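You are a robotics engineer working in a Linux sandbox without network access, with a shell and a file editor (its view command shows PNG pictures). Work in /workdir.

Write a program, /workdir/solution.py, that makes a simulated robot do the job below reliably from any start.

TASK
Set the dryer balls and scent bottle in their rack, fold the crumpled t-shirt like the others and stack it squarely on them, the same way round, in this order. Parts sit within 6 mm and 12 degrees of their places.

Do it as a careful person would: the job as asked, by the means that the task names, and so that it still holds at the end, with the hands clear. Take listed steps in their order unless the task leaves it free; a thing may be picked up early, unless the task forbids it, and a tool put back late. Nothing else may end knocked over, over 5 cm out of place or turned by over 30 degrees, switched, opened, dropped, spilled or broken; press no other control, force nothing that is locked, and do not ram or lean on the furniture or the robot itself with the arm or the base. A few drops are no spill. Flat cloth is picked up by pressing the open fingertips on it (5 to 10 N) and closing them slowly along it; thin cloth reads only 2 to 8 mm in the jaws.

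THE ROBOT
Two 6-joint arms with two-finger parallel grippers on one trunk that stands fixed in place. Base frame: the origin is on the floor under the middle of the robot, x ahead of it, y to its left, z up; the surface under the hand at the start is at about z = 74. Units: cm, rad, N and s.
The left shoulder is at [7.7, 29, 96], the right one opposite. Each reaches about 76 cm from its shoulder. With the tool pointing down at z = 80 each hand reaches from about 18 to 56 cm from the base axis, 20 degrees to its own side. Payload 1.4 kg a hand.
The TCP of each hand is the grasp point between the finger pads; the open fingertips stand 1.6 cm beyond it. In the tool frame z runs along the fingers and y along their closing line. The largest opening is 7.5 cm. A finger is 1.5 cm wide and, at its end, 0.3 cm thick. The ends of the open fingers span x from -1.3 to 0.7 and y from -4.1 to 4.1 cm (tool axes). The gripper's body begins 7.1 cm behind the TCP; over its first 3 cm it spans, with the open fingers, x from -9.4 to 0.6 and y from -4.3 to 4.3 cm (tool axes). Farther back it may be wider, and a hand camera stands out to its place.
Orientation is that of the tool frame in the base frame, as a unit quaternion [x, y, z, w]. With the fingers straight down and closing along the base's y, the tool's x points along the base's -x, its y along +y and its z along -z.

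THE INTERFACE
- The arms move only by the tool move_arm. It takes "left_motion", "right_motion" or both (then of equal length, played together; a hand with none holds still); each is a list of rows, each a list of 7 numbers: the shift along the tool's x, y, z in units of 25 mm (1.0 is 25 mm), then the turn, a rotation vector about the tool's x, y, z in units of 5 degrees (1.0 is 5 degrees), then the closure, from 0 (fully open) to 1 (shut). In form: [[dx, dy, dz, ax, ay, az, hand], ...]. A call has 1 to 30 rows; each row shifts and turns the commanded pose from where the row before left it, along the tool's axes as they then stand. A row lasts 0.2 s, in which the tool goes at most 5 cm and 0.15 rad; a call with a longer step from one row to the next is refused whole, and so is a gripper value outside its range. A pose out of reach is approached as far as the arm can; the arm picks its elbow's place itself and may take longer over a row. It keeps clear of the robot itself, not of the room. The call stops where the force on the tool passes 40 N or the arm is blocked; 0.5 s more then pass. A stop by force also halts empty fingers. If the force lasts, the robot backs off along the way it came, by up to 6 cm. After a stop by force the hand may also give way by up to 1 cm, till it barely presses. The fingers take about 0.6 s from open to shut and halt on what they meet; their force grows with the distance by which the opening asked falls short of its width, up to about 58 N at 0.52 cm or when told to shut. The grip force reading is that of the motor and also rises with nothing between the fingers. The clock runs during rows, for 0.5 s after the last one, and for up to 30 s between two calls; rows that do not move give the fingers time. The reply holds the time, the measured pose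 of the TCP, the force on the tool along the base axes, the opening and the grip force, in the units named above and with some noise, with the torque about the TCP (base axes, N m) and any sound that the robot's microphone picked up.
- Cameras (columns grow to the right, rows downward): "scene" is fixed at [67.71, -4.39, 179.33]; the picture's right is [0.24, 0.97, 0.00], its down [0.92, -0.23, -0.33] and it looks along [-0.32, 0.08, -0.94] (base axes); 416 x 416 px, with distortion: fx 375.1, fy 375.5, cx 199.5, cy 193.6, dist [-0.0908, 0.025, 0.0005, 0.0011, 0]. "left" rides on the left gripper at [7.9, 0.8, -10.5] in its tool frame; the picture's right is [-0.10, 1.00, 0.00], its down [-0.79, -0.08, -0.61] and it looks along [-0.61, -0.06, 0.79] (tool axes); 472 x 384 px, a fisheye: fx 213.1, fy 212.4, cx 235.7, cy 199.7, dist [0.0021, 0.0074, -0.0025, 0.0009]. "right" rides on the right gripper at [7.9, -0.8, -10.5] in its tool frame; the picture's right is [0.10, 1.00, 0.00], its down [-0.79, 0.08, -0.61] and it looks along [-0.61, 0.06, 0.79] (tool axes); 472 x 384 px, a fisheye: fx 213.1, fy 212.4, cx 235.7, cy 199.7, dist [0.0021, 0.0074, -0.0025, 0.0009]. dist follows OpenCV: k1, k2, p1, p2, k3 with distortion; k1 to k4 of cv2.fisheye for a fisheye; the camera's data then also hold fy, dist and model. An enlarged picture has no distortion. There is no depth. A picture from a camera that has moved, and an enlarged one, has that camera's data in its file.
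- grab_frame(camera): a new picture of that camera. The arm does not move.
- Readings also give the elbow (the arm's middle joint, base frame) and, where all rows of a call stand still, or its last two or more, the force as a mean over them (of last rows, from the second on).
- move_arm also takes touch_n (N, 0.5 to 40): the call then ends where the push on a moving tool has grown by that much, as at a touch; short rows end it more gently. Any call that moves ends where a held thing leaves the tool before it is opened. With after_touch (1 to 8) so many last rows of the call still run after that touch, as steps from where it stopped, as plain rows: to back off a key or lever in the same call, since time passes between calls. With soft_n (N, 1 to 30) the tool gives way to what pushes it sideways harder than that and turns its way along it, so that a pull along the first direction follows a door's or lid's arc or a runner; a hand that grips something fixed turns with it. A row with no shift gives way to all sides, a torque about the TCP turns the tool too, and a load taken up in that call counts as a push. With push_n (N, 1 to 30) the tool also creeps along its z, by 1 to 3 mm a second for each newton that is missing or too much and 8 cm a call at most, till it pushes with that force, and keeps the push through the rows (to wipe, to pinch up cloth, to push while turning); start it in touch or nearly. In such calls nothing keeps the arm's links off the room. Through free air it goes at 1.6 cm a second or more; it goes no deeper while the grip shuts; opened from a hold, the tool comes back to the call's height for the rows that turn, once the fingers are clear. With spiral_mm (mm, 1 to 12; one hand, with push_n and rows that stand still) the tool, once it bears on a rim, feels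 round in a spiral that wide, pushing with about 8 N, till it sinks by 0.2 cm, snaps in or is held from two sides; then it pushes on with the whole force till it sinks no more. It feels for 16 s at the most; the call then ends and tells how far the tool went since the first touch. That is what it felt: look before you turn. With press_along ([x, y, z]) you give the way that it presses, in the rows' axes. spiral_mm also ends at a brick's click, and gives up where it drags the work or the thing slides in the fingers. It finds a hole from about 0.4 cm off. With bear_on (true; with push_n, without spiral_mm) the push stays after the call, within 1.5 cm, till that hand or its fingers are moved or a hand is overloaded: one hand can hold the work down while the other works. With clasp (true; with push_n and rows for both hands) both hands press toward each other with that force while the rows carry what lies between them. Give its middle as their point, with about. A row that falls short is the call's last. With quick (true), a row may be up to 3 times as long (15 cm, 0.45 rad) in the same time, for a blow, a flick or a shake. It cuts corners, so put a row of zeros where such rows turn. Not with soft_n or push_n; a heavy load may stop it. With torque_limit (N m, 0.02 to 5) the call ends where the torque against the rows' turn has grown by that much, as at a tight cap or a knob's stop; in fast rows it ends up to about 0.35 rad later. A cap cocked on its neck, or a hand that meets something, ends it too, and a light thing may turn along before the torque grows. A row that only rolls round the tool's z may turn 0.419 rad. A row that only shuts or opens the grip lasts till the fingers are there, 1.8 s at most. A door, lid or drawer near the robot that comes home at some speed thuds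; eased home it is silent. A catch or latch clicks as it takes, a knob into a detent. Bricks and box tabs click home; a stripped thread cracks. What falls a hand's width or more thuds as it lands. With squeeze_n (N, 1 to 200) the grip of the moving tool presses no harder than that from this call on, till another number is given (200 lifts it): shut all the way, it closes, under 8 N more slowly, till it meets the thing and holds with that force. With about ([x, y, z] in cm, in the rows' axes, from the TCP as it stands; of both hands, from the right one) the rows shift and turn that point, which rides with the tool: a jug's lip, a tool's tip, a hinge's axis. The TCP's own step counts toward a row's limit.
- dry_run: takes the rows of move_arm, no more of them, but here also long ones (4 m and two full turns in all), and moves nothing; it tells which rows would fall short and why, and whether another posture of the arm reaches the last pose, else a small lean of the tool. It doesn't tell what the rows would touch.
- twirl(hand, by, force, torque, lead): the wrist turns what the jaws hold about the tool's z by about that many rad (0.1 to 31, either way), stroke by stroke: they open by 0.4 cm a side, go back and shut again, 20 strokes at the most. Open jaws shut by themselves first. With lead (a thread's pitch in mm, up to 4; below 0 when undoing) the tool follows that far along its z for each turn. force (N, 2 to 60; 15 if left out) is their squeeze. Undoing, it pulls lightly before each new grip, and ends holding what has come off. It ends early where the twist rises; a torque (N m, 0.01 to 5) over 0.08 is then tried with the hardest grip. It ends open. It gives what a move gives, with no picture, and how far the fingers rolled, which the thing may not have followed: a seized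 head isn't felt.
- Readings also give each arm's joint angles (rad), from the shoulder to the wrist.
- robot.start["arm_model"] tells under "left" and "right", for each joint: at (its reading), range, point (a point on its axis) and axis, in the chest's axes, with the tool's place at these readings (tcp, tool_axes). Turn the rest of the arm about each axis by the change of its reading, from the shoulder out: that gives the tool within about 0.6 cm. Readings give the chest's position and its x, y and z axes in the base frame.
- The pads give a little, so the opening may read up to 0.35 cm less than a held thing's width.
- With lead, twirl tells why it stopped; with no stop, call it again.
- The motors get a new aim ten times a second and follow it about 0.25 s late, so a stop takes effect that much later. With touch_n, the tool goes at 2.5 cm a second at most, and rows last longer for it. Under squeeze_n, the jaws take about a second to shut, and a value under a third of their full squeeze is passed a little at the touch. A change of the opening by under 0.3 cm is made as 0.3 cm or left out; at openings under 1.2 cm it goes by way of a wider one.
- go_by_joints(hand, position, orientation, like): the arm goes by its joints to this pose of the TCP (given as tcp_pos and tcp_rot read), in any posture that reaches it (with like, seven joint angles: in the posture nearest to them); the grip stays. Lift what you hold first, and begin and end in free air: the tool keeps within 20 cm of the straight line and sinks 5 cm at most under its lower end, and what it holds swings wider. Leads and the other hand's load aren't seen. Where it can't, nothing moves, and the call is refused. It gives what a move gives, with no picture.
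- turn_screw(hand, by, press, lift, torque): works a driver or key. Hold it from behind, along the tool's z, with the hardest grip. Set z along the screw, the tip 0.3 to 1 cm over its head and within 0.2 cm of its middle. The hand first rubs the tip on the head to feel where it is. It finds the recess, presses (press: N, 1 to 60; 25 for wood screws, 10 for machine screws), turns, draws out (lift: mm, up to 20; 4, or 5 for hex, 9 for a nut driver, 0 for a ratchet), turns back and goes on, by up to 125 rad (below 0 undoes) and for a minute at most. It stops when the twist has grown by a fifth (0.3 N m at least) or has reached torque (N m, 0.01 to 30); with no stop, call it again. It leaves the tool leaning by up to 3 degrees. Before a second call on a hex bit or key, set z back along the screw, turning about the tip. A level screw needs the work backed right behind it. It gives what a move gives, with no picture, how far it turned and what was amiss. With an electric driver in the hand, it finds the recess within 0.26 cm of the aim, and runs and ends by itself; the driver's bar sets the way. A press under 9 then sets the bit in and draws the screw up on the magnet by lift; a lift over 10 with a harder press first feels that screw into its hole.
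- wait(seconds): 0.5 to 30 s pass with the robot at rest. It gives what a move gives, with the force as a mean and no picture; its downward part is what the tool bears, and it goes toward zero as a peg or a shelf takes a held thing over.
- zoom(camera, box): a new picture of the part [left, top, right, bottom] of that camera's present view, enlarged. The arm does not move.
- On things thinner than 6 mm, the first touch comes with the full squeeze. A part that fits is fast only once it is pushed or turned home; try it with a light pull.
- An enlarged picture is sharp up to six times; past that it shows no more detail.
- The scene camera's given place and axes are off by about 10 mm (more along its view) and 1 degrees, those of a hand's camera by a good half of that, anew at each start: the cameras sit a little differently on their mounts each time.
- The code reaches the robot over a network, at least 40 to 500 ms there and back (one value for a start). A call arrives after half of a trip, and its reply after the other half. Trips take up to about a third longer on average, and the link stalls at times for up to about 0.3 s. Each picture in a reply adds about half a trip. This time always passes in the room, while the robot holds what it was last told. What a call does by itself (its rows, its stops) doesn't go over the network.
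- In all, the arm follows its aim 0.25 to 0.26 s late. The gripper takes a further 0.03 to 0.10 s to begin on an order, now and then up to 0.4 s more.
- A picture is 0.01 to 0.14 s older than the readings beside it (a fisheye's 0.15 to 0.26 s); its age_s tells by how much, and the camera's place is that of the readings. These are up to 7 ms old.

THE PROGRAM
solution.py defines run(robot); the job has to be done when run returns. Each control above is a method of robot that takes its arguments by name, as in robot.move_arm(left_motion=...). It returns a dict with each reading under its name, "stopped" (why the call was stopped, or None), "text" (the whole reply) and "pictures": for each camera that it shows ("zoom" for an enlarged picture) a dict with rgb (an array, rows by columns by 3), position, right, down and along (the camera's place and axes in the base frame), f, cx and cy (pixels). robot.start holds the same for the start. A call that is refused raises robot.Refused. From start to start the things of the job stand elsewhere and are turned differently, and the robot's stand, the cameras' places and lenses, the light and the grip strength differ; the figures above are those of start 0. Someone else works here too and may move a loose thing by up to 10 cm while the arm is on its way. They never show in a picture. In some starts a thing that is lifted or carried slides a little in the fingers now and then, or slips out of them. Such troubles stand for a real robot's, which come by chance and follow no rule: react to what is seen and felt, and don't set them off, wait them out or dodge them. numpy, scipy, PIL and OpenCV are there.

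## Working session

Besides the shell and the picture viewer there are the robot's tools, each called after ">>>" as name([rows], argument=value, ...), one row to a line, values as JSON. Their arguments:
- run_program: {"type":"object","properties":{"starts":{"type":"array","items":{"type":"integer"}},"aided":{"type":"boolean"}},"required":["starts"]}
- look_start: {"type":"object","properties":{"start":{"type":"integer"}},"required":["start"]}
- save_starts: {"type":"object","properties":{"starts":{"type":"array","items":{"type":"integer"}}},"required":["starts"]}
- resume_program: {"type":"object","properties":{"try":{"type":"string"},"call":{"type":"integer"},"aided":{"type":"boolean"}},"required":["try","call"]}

Start 0 reads:
time_s: 0.0
left_tcp_pos: [30.34, 14.26, 97.22]
left_tcp_rot: [0.002, 1.0, 0.003, 0.003]
left_ft_force: [0.4, -0.1, 0.5]
left_ft_torque: [-0.01, 0.01, 0.01]
left_opening: 7.49
left_grasp_force: 0.1
left_joint angles: [0.504, 0.209, 0.0, 1.623, 1.306, 1.578, 0.503]
left_elbow: [12.6, 26.41, 121.81]
right_tcp_pos: [30.22, -13.96, 97.26]
right_tcp_rot: [-0.001, 1.0, 0.004, 0.001]
right_ft_force: [0.4, 0.1, 0.2]
right_ft_torque: [0.0, -0.01, -0.01]
right_opening: 7.49
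right_grasp_force: 0.1
right_joint angles: [0.508, 0.208, 0.0, 1.623, 1.304, 1.564, 0.504]
right_elbow: [12.51, -26.4, 121.79]
chest position: [-0.01, -0.01, 96.01]
chest axes: [[1.0, -0.0004, 0.0], [0.0004, 1.0, 0.0], [0.0, 0.0, 1.0]]
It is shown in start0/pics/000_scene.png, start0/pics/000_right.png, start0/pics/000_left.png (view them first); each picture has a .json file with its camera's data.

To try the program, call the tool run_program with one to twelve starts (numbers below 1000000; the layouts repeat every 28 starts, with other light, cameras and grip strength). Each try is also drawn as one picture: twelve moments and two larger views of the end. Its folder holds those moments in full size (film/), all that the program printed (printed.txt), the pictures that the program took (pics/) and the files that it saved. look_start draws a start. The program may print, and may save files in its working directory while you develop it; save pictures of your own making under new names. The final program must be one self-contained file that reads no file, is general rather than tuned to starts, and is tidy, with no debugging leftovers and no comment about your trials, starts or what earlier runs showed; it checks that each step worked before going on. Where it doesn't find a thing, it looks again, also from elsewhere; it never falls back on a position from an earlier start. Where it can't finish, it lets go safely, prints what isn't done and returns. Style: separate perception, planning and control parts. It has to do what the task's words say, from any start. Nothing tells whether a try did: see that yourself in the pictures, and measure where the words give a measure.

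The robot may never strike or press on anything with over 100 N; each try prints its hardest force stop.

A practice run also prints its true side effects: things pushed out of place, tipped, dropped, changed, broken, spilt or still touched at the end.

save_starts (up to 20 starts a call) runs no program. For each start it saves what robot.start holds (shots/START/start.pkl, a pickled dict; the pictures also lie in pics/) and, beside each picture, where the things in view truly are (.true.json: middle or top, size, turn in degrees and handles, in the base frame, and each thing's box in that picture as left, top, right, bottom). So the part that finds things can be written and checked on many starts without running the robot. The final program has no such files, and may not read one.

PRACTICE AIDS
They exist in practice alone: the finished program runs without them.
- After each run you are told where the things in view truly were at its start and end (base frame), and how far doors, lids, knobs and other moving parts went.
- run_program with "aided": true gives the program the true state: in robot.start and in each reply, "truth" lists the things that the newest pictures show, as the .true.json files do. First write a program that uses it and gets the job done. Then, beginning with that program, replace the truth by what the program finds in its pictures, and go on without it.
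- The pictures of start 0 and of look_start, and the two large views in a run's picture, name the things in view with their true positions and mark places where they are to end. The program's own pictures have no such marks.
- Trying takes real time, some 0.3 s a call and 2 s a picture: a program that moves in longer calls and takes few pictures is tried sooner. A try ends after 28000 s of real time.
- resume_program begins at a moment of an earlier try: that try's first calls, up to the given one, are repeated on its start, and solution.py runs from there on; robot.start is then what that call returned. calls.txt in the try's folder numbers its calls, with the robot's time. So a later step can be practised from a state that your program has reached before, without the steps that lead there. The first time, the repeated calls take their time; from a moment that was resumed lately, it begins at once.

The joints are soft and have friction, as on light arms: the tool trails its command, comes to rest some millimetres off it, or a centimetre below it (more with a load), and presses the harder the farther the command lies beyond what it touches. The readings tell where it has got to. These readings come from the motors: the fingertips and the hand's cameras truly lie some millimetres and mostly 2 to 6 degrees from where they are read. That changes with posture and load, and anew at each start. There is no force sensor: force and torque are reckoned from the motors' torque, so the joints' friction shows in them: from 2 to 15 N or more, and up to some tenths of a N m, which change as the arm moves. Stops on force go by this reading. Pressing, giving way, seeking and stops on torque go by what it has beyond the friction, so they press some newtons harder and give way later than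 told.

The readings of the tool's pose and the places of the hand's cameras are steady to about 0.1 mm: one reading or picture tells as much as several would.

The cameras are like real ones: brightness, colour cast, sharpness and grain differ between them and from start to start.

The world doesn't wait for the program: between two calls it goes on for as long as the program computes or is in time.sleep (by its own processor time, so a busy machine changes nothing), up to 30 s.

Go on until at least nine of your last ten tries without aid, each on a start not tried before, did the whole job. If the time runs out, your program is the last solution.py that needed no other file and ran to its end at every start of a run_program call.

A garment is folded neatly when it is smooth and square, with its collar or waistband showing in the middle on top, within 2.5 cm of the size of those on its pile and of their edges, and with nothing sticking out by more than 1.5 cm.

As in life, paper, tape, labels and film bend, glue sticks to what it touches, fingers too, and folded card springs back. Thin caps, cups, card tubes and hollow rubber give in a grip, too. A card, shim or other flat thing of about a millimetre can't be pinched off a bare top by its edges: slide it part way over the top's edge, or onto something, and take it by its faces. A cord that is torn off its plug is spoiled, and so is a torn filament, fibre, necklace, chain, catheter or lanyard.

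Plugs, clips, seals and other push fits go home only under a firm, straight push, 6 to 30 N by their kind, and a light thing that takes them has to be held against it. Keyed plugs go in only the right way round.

```bash
cd /workdir; ls -laR . | head -50; cat start0/pics/*.json; nproc; free -g; python3 -c "import sys,numpy,scipy,cv2,PIL; print(sys.version,numpy.__version__,scipy.__version__,cv2.__version__,PIL.__version__)"; pip list 2>/dev/null
```

```text
.:
total 16
drwxr-xr-x  4 agent agent 4096 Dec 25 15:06 .
drwxr-xr-x 22 root  root  4096 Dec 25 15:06 ..
drwxr-xr-x  2 agent agent 4096 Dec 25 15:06 pics
drwxr-xr-x  3 agent agent 4096 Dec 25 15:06 start0

./pics:
total 8
drwxr-xr-x 2 agent agent 4096 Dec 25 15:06 .
drwxr-xr-x 4 agent agent 4096 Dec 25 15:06 ..

./start0:
total 12
drwxr-xr-x 3 agent agent 4096 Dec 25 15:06 .
drwxr-xr-x 4 agent agent 4096 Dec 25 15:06 ..
drwxr-xr-x 2 agent agent 4096 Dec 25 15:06 pics

./start0/pics:
total 656
drwxr-xr-x 2 agent agent   4096 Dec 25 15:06 .
drwxr-xr-x 3 agent agent   4096 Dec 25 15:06 ..
-rw-r--r-- 1 agent agent    272 Jan  1  1970 000_left.json
-rw-r--r-- 1 agent agent 208231 Jan  1  1970 000_left.png
-rw-r--r-- 1 agent agent    271 Jan  1  1970 000_right.json
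-rw-r--r-- 1 agent agent 218270 Jan  1  1970 000_right.png
-rw-r--r-- 1 agent agent    271 Jan  1  1970 000_scene.json
-rw-r--r-- 1 agent agent 217351 Jan  1  1970 000_scene.png
{"position": [22.35, 15.02, 107.64], "right": [0.1005, 0.995, 0.0047], "down": [0.7822, -0.0819, 0.6177], "along": [0.6149, -0.0584, -0.7865], "f": 213.1, "cx": 235.7, "cy": 199.7, "fy": 212.4, "dist": [0.0021, 0.0074, -0.0025, 0.0009], "model": "fisheye", "age_s": 0.181}{"position": [22.28, -14.89, 107.73], "right": [-0.0995, 0.995, 0.0086], "down": [0.7851, 0.0732, 0.6151], "along": [0.6113, 0.068, -0.7884], "f": 213.1, "cx": 235.7, "cy": 199.7, "fy": 212.4, "dist": [0.0021, 0.0074, -0.0025, 0.0009], "model": "fisheye", "age_s": 0.177}{"position": [67.71, -4.39, 179.33], "right": [0.2406, 0.9706, 0.0], "down": [0.9158, -0.227, -0.3314], "along": [-0.3216, 0.0797, -0.9435], "f": 375.1, "cx": 199.5, "cy": 193.6, "fy": 375.5, "dist": [-0.0908, 0.025, 0.0005, 0.0011, 0], "model": "radial", "age_s": 0.075}2
               total        used        free      shared  buff/cache   available
Mem:               3           0           3           0           0           3
Swap:              0           0           0
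3.13.15 (main, Aug  5 2026, 12:25:43) [GCC 15.3.0] 2.3.5 1.16.1 4.12.0 12.3.0
```

View /workdir/start0/pics/000_scene.png

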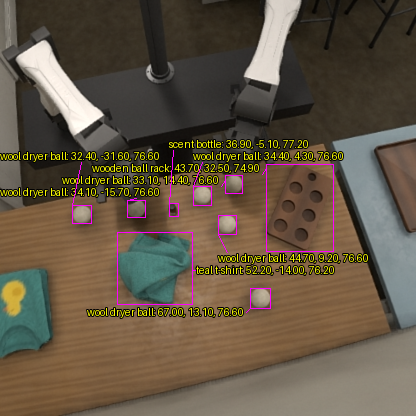

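View /workdir/start0/pics/000_left.png

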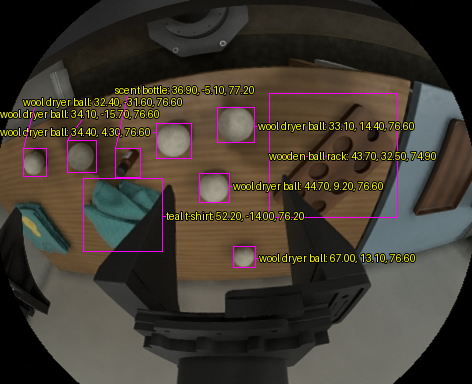

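View /workdir/start0/pics/000_right.png

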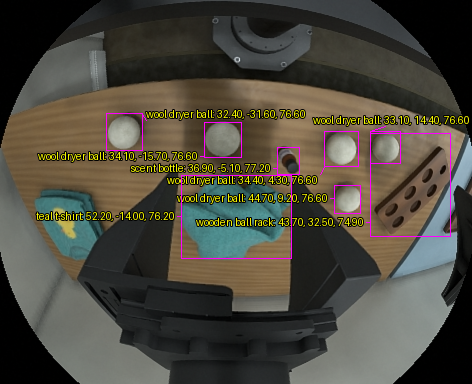

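>>> save_starts(starts=[0,1,2,3,4,5,6,7,8,9,10,11,12,13])

```text
shots/0: start.pkl, pics/000_scene.true.json, pics/000_right.true.json, pics/000_left.true.json
shots/1: start.pkl, pics/000_scene.true.json, pics/000_right.true.json, pics/000_left.true.json
shots/2: start.pkl, pics/000_scene.true.json, pics/000_right.true.json, pics/000_left.true.json
shots/3: start.pkl, pics/000_scene.true.json, pics/000_right.true.json, pics/000_left.true.json
shots/4: start.pkl, pics/000_scene.true.json, pics/000_right.true.json, pics/000_left.true.json
shots/5: start.pkl, pics/000_scene.true.json, pics/000_right.true.json, pics/000_left.true.json
shots/6: start.pkl, pics/000_scene.true.json, pics/000_right.true.json, pics/000_left.true.json
shots/7: start.pkl, pics/000_scene.true.json, pics/000_right.true.json, pics/000_left.true.json
shots/8: start.pkl, pics/000_scene.true.json, pics/000_right.true.json, pics/000_left.true.json
shots/9: start.pkl, pics/000_scene.true.json, pics/000_right.true.json, pics/000_left.true.json
shots/10: start.pkl, pics/000_scene.true.json, pics/000_right.true.json, pics/000_left.true.json
shots/11: start.pkl, pics/000_scene.true.json, pics/000_right.true.json, pics/000_left.true.json
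shots/12: start.pkl, pics/000_scene.true.json, pics/000_right.true.json, pics/000_left.true.json
shots/13: start.pkl, pics/000_scene.true.json, pics/000_right.true.json, pics/000_left.true.json
```

```bash
cd /workdir; ls -R shots/0; cat shots/0/pics/000_scene.true.json; python3 -c "
import pickle
s=pickle.load(open('shots/0/start.pkl','rb'))
for k,v in s.items():
    if k=='pictures':
        for c,p in v.items(): print(c,{a:(b if a!='rgb' else b.shape) for a,b in p.items()})
    else: print(k,repr(v))
"
```

```text
shots/0:
pics
start.pkl

shots/0/pics:
000_left.json
000_left.png
000_left.true.json
000_right.json
000_right.png
000_right.true.json
000_scene.json
000_scene.png
000_scene.true.json
{"time_s": 0.0, "things": [{"name": "wooden ball rack", "centre": [43.7, 32.5, 74.9], "size": [13.2, 24.4, 1.8], "yaw": 52.0, "tilt": 0, "foot_top_z": [74.0, 75.8], "box": [266, 164, 333, 251]}, {"name": "wool dryer ball", "centre": [33.1, 14.4, 76.6], "size": [5.2, 5.0, 5.2], "yaw": 109.0, "tilt": 0, "foot_top_z": [74.0, 79.2], "box": [225, 175, 242, 193]}, {"name": "wool dryer ball", "centre": [34.1, -15.7, 76.6], "size": [5.2, 5.0, 5.2], "yaw": -49.0, "tilt": 0, "foot_top_z": [74.0, 79.2], "box": [127, 200, 145, 217]}, {"name": "wool dryer ball", "centre": [44.7, 9.2, 76.6], "size": [5.2, 5.0, 5.2], "yaw": 97.0, "tilt": 0, "foot_top_z": [74.0, 79.2], "box": [218, 215, 236, 234]}, {"name": "wool dryer ball", "centre": [67.0, 13.1, 76.6], "size": [5.2, 5.0, 5.2], "yaw": 160.0, "tilt": 0, "foot_top_z": [74.0, 79.2], "box": [250, 288, 270, 308]}, {"name": "wool dryer ball", "centre": [34.4, 4.3, 76.6], "size": [5.2, 5.0, 5.2], "yaw": -27.0, "tilt": 0, "foot_top_z": [74.0, 79.2], "box": [193, 186, 211, 205]}, {"name": "wool dryer ball", "centre": [32.4, -31.6, 76.6], "size": [5.2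, 5.0, 5.2], "yaw": 64.0, "tilt": 0, "foot_top_z": [74.0, 79.2], "box": [72, 205, 91, 223]}, {"name": "scent bottle", "centre": [36.9, -5.1, 77.2], "size": [2.4, 2.4, 6.4], "yaw": -6.0, "tilt": 0, "foot_top_z": [74.0, 80.4], "box": [169, 203, 178, 216]}, {"name": "teal t-shirt", "centre": [52.2, -14.0, 76.2], "corners": [[52.5, -23.6, 75.7], [62.8, -10.9, 75.0], [46.6, -2.4, 74.5], [41.1, -15.8, 75.5]], "top_z": 80.5, "own_corners": [[47.1, -16.4, 74.3], [52.6, -13.4, 74.2], [55.4, -20.2, 74.1], [47.8, -2.5, 74.1]], "lies_open": 0.22, "neck": [56.7, -10.5, 74.2], "box": [117, 232, 192, 304]}]}stopped None
text 'time_s: 0.0\nleft_tcp_pos: [30.34, 14.26, 97.22]\nleft_tcp_rot: [0.002, 1.0, 0.003, 0.003]\nleft_ft_force: [0.4, -0.1, 0.5]\nleft_ft_torque: [-0.01, 0.01, 0.01]\nleft_opening: 7.49\nleft_grasp_force: 0.1\nleft_joint angles: [0.504, 0.209, 0.0, 1.623, 1.306, 1.578, 0.503]\nleft_elbow: [12.6, 26.41, 121.81]\nright_tcp_pos: [30.22, -13.96, 97.26]\nright_tcp_rot: [-0.001, 1.0, 0.004, 0.001]\nright_ft_force: [0.4, 0.1, 0.2]\nright_ft_torque: [0.0, -0.01, -0.01]\nright_opening: 7.49\nright_grasp_force: 0.1\nright_joint angles: [0.508, 0.208, 0.0, 1.623, 1.304, 1.564, 0.504]\nright_elbow: [12.51, -26.4, 121.79]\nchest position: [-0.01, -0.01, 96.01]\nchest axes: [[1.0, -0.0004, 0.0], [0.0004, 1.0, 0.0], [0.0, 0.0, 1.0]]'
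time_s 0.0
left_tcp_pos [30.34, 14.26, 97.22]
left_tcp_rot [0.002, 1.0, 0.003, 0.003]
left_ft_force [0.4, -0.1, 0.5]
left_ft_torque [-0.01, 0.01, 0.01]
left_opening 7.49
left_grasp_force 0.1
left_joint angles [0.504, 0.209, 0.0, 1.623, 1.306, 1.578, 0.503]
left_elbow [12.6, 26.41, 121.81]
right_tcp_pos [30.22, -13.96, 97.26]
right_tcp_rot [-0.001, 1.0, 0.004, 0.001]
right_ft_force [0.4, 0.1, 0.2]
right_ft_torque [0.0, -0.01, -0.01]
right_opening 7.49
right_grasp_force 0.1
right_joint angles [0.508, 0.208, 0.0, 1.623, 1.304, 1.564, 0.504]
right_elbow [12.51, -26.4, 121.79]
chest position [-0.01, -0.01, 96.01]
chest axes [[1.0, -0.0004, 0.0], [0.0004, 1.0, 0.0], [0.0, 0.0, 1.0]]
scene {'position': array([ 67.71,  -4.39, 179.33]), 'right': array([0.2406, 0.9706, 0.    ]), 'down': array([ 0.9158, -0.227 , -0.3314]), 'along': array([-0.3216,  0.0797, -0.9435]), 'f': 375.1, 'cx': 199.5, 'cy': 193.6, 'fy': 375.5, 'dist': array([-0.0908,  0.025 ,  0.0005,  0.0011,  0.    ]), 'model': 'radial', 'age_s': 0.075, 'rgb': (416, 416, 3)}
right {'position': array([ 22.28, -14.89, 107.73]), 'right': array([-0.0995,  0.995 ,  0.0086]), 'down': array([0.7851, 0.0732, 0.6151]), 'along': array([ 0.6113,  0.068 , -0.7884]), 'f': 213.1, 'cx': 235.7, 'cy': 199.7, 'fy': 212.4, 'dist': array([ 0.0021,  0.0074, -0.0025,  0.0009]), 'model': 'fisheye', 'age_s': 0.177, 'rgb': (384, 472, 3)}
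left {'position': array([ 22.35,  15.02, 107.64]), 'right': array([0.1005, 0.995 , 0.0047]), 'down': array([ 0.7822, -0.0819,  0.6177]), 'along': array([ 0.6149, -0.0584, -0.7865]), 'f': 213.1, 'cx': 235.7, 'cy': 199.7, 'fy': 212.4, 'dist': array([ 0.0021,  0.0074, -0.0025,  0.0009]), 'model': 'fisheye', 'age_s': 0.181, 'rgb': (384, 472, 3)}
arm_model {'left': {'at': [0.50492, 0.20926, 0.0, 1.62351, 1.30568, 1.5776, 0.50265], 'range': [[-2.58309, 3.01942], [-1.53589, 2.05949], [0.0, 0.0], [0.03491, 3.05433], [-1.53589, 1.53589], [0.03491, 3.10669], [-2.05949, 2.05949]], 'point': [[6.0, 30.0, -4.09], [7.75, 29.03, 0.0], [7.75, 29.03, 0.0], [12.55, 26.38, 25.82], [34.62, 14.18, 25.28], [38.1, 12.26, 17.89], [34.66, 14.19, 14.35]], 'axis': [[0.0, 0.0, -1.0], [0.4837, 0.8752, 0.0], [0.0, 0.0, 0.0], [0.4837, 0.8752, 0.0], [0.4837, 0.8752, 0.0], [0.8752, -0.4837, 0.0031], [-0.006, -0.0044, 1.0]], 'slides': [False, False, False, False, False, False, False], 'tcp': [30.34, 14.26, 1.22], 'tool_axes': [[-1.0, 0.0022, -0.006], [0.0022, 1.0, 0.0044], [0.006, 0.0044, -1.0]]}, 'right': {'at': [0.50754, 0.20839, 0.0, 1.62298, 1.30411, 1.56364, 0.50457], 'range': [[-2.58309, 3.01942], [-1.53589, 2.05949], [0.0, 0.0], [0.03491, 3.05433], [-1.53589, 1.53589], [0.03491, 3.10669], [-2.05949, 2.05949]], 'point': [[6.0, -30.0, -4.09], [7.75, -29.03, 0.0], [7.75, -29.03, 0.0], [12.52, -26.37, 25.83], [34.56, -14.12, 25.31], [38.05, -12.18, 17.94], [34.61, -14.06, 14.38]], 'axis': [[0.0, 0.0, 1.0], [-0.486, 0.874, 0.0], [0.0, 0.0, 0.0], [-0.486, 0.874, 0.0], [-0.486, 0.874, 0.0], [-0.874, -0.486, -0.0061], [0.0019, 0.0092, -1.0]], 'slides': [False, False, False, False, False, False, False], 'tcp': [30.23, -13.96, 1.28], 'tool_axes': [[-1.0, -0.003, -0.0019], [-0.003, 1.0, 0.0092], [0.0019, 0.0092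, -1.0]]}}
```

```bash
cd /workdir; mkdir -p view; python3 -c "
import pickle,numpy as np,cv2
ims=[pickle.load(open(f'shots/{i}/start.pkl','rb'))['pictures']['scene']['rgb'] for i in range(14)]
for j in range(2):
    sub=ims[j*6:j*6+6]
    sub=[cv2.resize(i,None,fx=1.5,fy=1.5,interpolation=cv2.INTER_CUBIC) for i in sub]
    m=np.vstack([np.hstack(sub[:3]),np.hstack(sub[3:])])
    cv2.imwrite(f'view/m{j}.png',m[...,::-1])
"
```

```text
(no output)
```

View /workdir/view/m0.png

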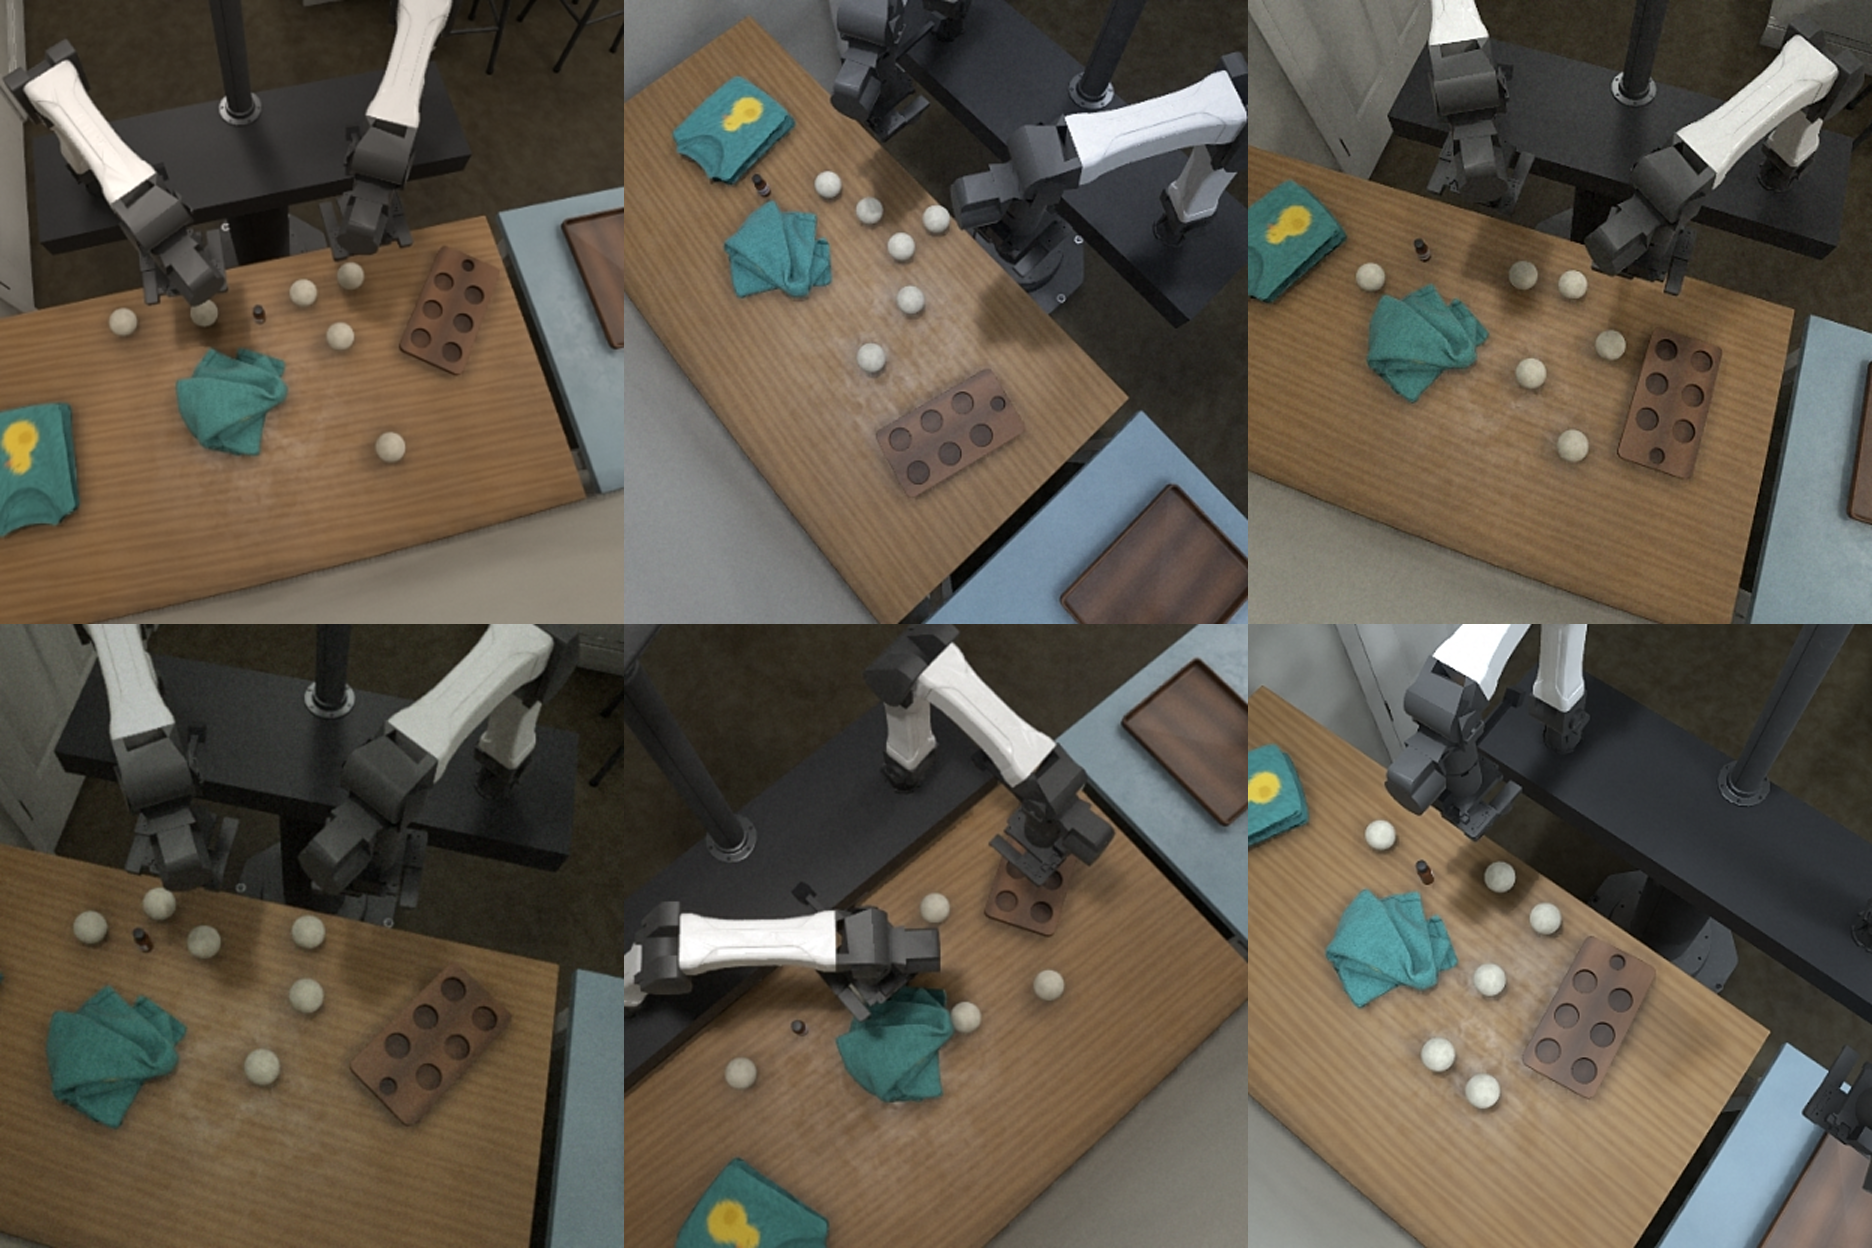

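View /workdir/view/m1.png

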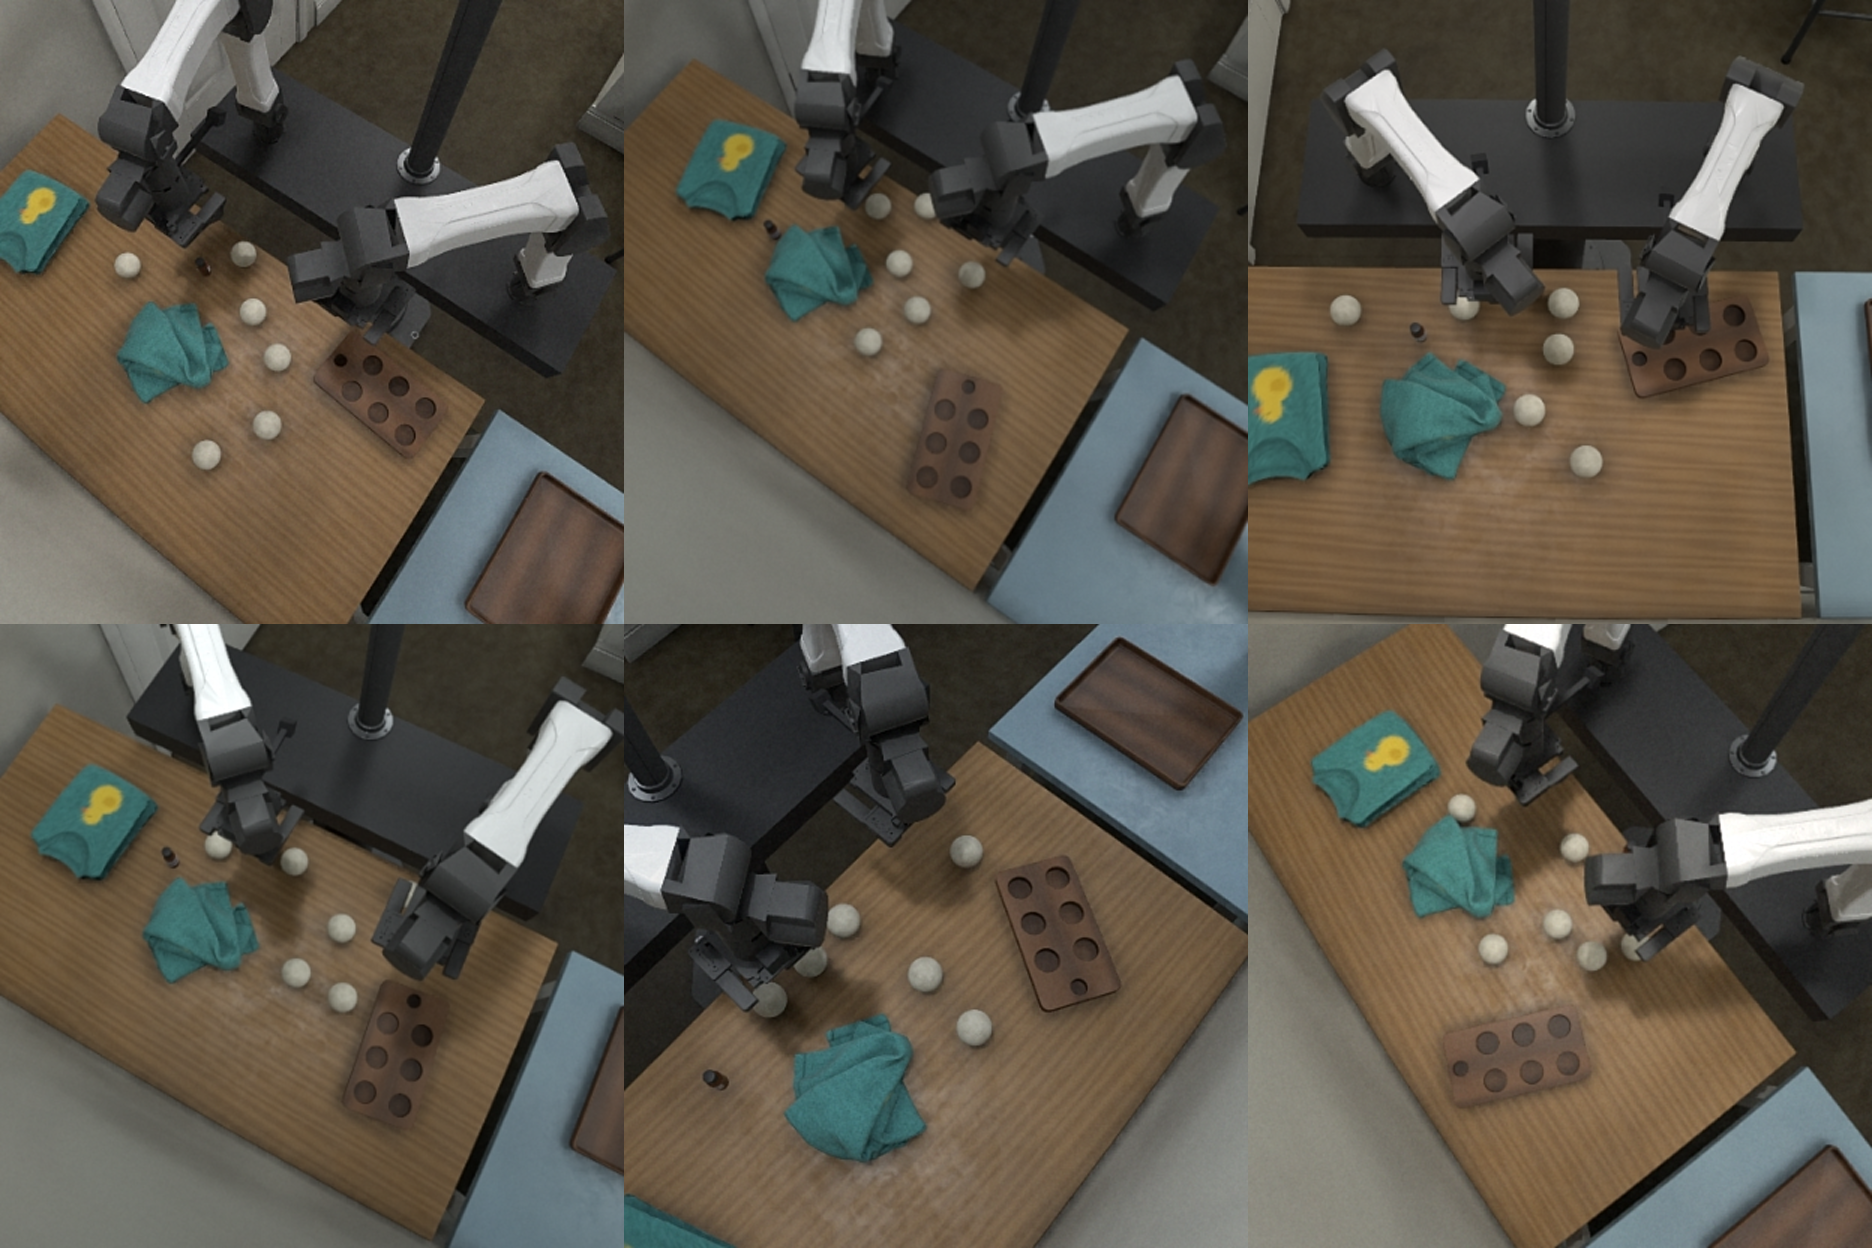

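>>> save_starts(starts=[14,15,16,17,18,19,20,21,22,23,24,25,26,27,28,29,30,31])

```text
shots/14: start.pkl, pics/000_scene.true.json, pics/000_right.true.json, pics/000_left.true.json
shots/15: start.pkl, pics/000_scene.true.json, pics/000_right.true.json, pics/000_left.true.json
shots/16: start.pkl, pics/000_scene.true.json, pics/000_right.true.json, pics/000_left.true.json
shots/17: start.pkl, pics/000_scene.true.json, pics/000_right.true.json, pics/000_left.true.json
shots/18: start.pkl, pics/000_scene.true.json, pics/000_right.true.json, pics/000_left.true.json
shots/19: start.pkl, pics/000_scene.true.json, pics/000_right.true.json, pics/000_left.true.json
shots/20: start.pkl, pics/000_scene.true.json, pics/000_right.true.json, pics/000_left.true.json
shots/21: start.pkl, pics/000_scene.true.json, pics/000_right.true.json, pics/000_left.true.json
shots/22: start.pkl, pics/000_scene.true.json, pics/000_right.true.json, pics/000_left.true.json
shots/23: start.pkl, pics/000_scene.true.json, pics/000_right.true.json, pics/000_left.true.json
shots/24: start.pkl, pics/000_scene.true.json, pics/000_right.true.json, pics/000_left.true.json
shots/25: start.pkl, pics/000_scene.true.json, pics/000_right.true.json, pics/000_left.true.json
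shots/26: start.pkl, pics/000_scene.true.json, pics/000_right.true.json, pics/000_left.true.json
shots/27: start.pkl, pics/000_scene.true.json, pics/000_right.true.json, pics/000_left.true.json
shots/28: start.pkl, pics/000_scene.true.json, pics/000_right.true.json, pics/000_left.true.json
shots/29: start.pkl, pics/000_scene.true.json, pics/000_right.true.json, pics/000_left.true.json
shots/30: start.pkl, pics/000_scene.true.json, pics/000_right.true.json, pics/000_left.true.json
shots/31: start.pkl, pics/000_scene.true.json, pics/000_right.true.json, pics/000_left.true.json
```

```bash
cd /workdir; mkdir -p dev; cat > dev/cam.py <<'E'
import numpy as np, cv2, pickle, json
def project(p, P):
    P=np.asarray(P,float); d=P-np.asarray(p['position'])
    x=d@np.asarray(p['right']); y=d@np.asarray(p['down']); z=d@np.asarray(p['along'])
    m=p.get('model'); k=p.get('dist')
    if m=='fisheye':
        r=np.hypot(x,y); t=np.arctan2(r,z); t2=t*t
        td=t*(1+t2*(k[0]+t2*(k[1]+t2*(k[2]+t2*k[3])))); s=td/np.maximum(r,1e-9)
        a,b=x*s,y*s
    else:
        z=np.maximum(z,1e-3)
        a,b=x/z,y/z
        if k is not None:
            r2=a*a+b*b; g=1+r2*(k[0]+r2*(k[1]+r2*k[4]))
            a,b=a*g+2*k[2]*a*b+k[3]*(r2+2*a*a), b*g+k[2]*(r2+2*b*b)+2*k[3]*a*b
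    return np.stack([p['f']*a+p['cx'], p.get('fy',p['f'])*b+p['cy']],-1)
def top(p, z=74., xr=(15,95), yr=(-85,65), s=4):
    # image: up = +x, left = +y
    xs=xr[1]-(np.arange(int((xr[1]-xr[0])*s))+.5)/s
    ys=yr[1]-(np.arange(int((yr[1]-yr[0])*s))+.5)/s
    X,Y=np.meshgrid(xs,ys,indexing='ij')
    uv=project(p,np.stack([X,Y,np.full_like(X,z)],-1)).astype(np.float32)
    return cv2.remap(p['rgb'],uv[...,0],uv[...,1],cv2.INTER_CUBIC)
def load(i): return pickle.load(open(f'/workdir/shots/{i}/start.pkl','rb'))
def truth(i):
    out={}
    for c in ('scene','left','right'):
        for t in json.load(open(f'/workdir/shots/{i}/pics/000_{c}.true.json'))['things']:
            out[(t['name'],tuple(t['centre']))]=t
    return list(out.values())
def loadpic(path):
    p=json.load(open(path.replace('.png','.json'))); p['rgb']=cv2.imread(path)[...,::-1].copy(); return p
def grid(ims,n):
    h=max(i.shape[0] for i in ims); w=max(i.shape[1] for i in ims)
    ims=[np.pad(i,((0,h-i.shape[0]),(0,w-i.shape[1]),(0,0))) for i in ims]
    while len(ims)%n: ims.append(np.zeros_like(ims[0]))
    return np.vstack([np.hstack(ims[k:k+n]) for k in range(0,len(ims),n)])
def save(name,im): cv2.imwrite('/workdir/view/'+name+'.png',np.ascontiguousarray(im[...,::-1]))
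E
cd dev; python3 -c "
from cam import *
ims=[]
for i in range(32):
    s=load(i); p=s['pictures']['scene']
    im=top(p,s=3).copy(); cv2.putText(im,str(i),(5,20),0,.7,(255,255,0),2); ims.append(im)
    T=truth(i)
    g=lambda n:[t for t in T if n in t['name']]
    print(i,'cam',p['position'],p['f'],'L',s['left_tcp_pos'],'R',s['right_tcp_pos'])
    print('   rack',[(t['centre'],t['yaw']) for t in g('rack')],'bottle',[t['centre'] for t in g('bottle')],'shirt',[(t['centre'],t['neck']) for t in g('shirt')], set(t['name'] for t in T)-{'wooden ball rack','wool dryer ball','scent bottle','teal t-shirt'})
    print('   balls',[t['centre'][:2] for t in g('dryer')])
save('t0',grid(ims[:16],4)); save('t1',grid(ims[16:],4))
"
```

```text
0 cam [ 67.71  -4.39 179.33] 375.1 L [30.34, 14.26, 97.22] R [30.22, -13.96, 97.26]
   rack [([43.7, 32.5, 74.9], 52.0)] bottle [[36.9, -5.1, 77.2]] shirt [([52.2, -14.0, 76.2], [56.7, -10.5, 74.2])] set()
   balls [[33.1, 14.4], [34.1, -15.7], [44.7, 9.2], [67.0, 13.1], [34.4, 4.3], [32.4, -31.6]]
1 cam [ 64.87  30.38 179.87] 375.5 L [30.13, 14.2, 99.83] R [29.4, -15.79, 97.3]Traceback (most recent call last):
  File "<string>", line 10, in <module>
    print('   rack',[(t['centre'],t['yaw']) for t in g('rack')],'bottle',[t['centre'] for t in g('bottle')],'shirt',[(t['centre'],t['neck']) for t in g('shirt')], set(t['name'] for t in T)-{'wooden ball rack','wool dryer ball','scent bottle','teal t-shirt'})
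                                                                                                                                  ~^^^^^^^^
KeyError: 'neck'
```

View /workdir/view/t0.png

```text
The path /workdir/view/t0.png does not exist. Please provide a valid path.
```

View /workdir/view/t1.png

```text
The path /workdir/view/t1.png does not exist. Please provide a valid path.
```

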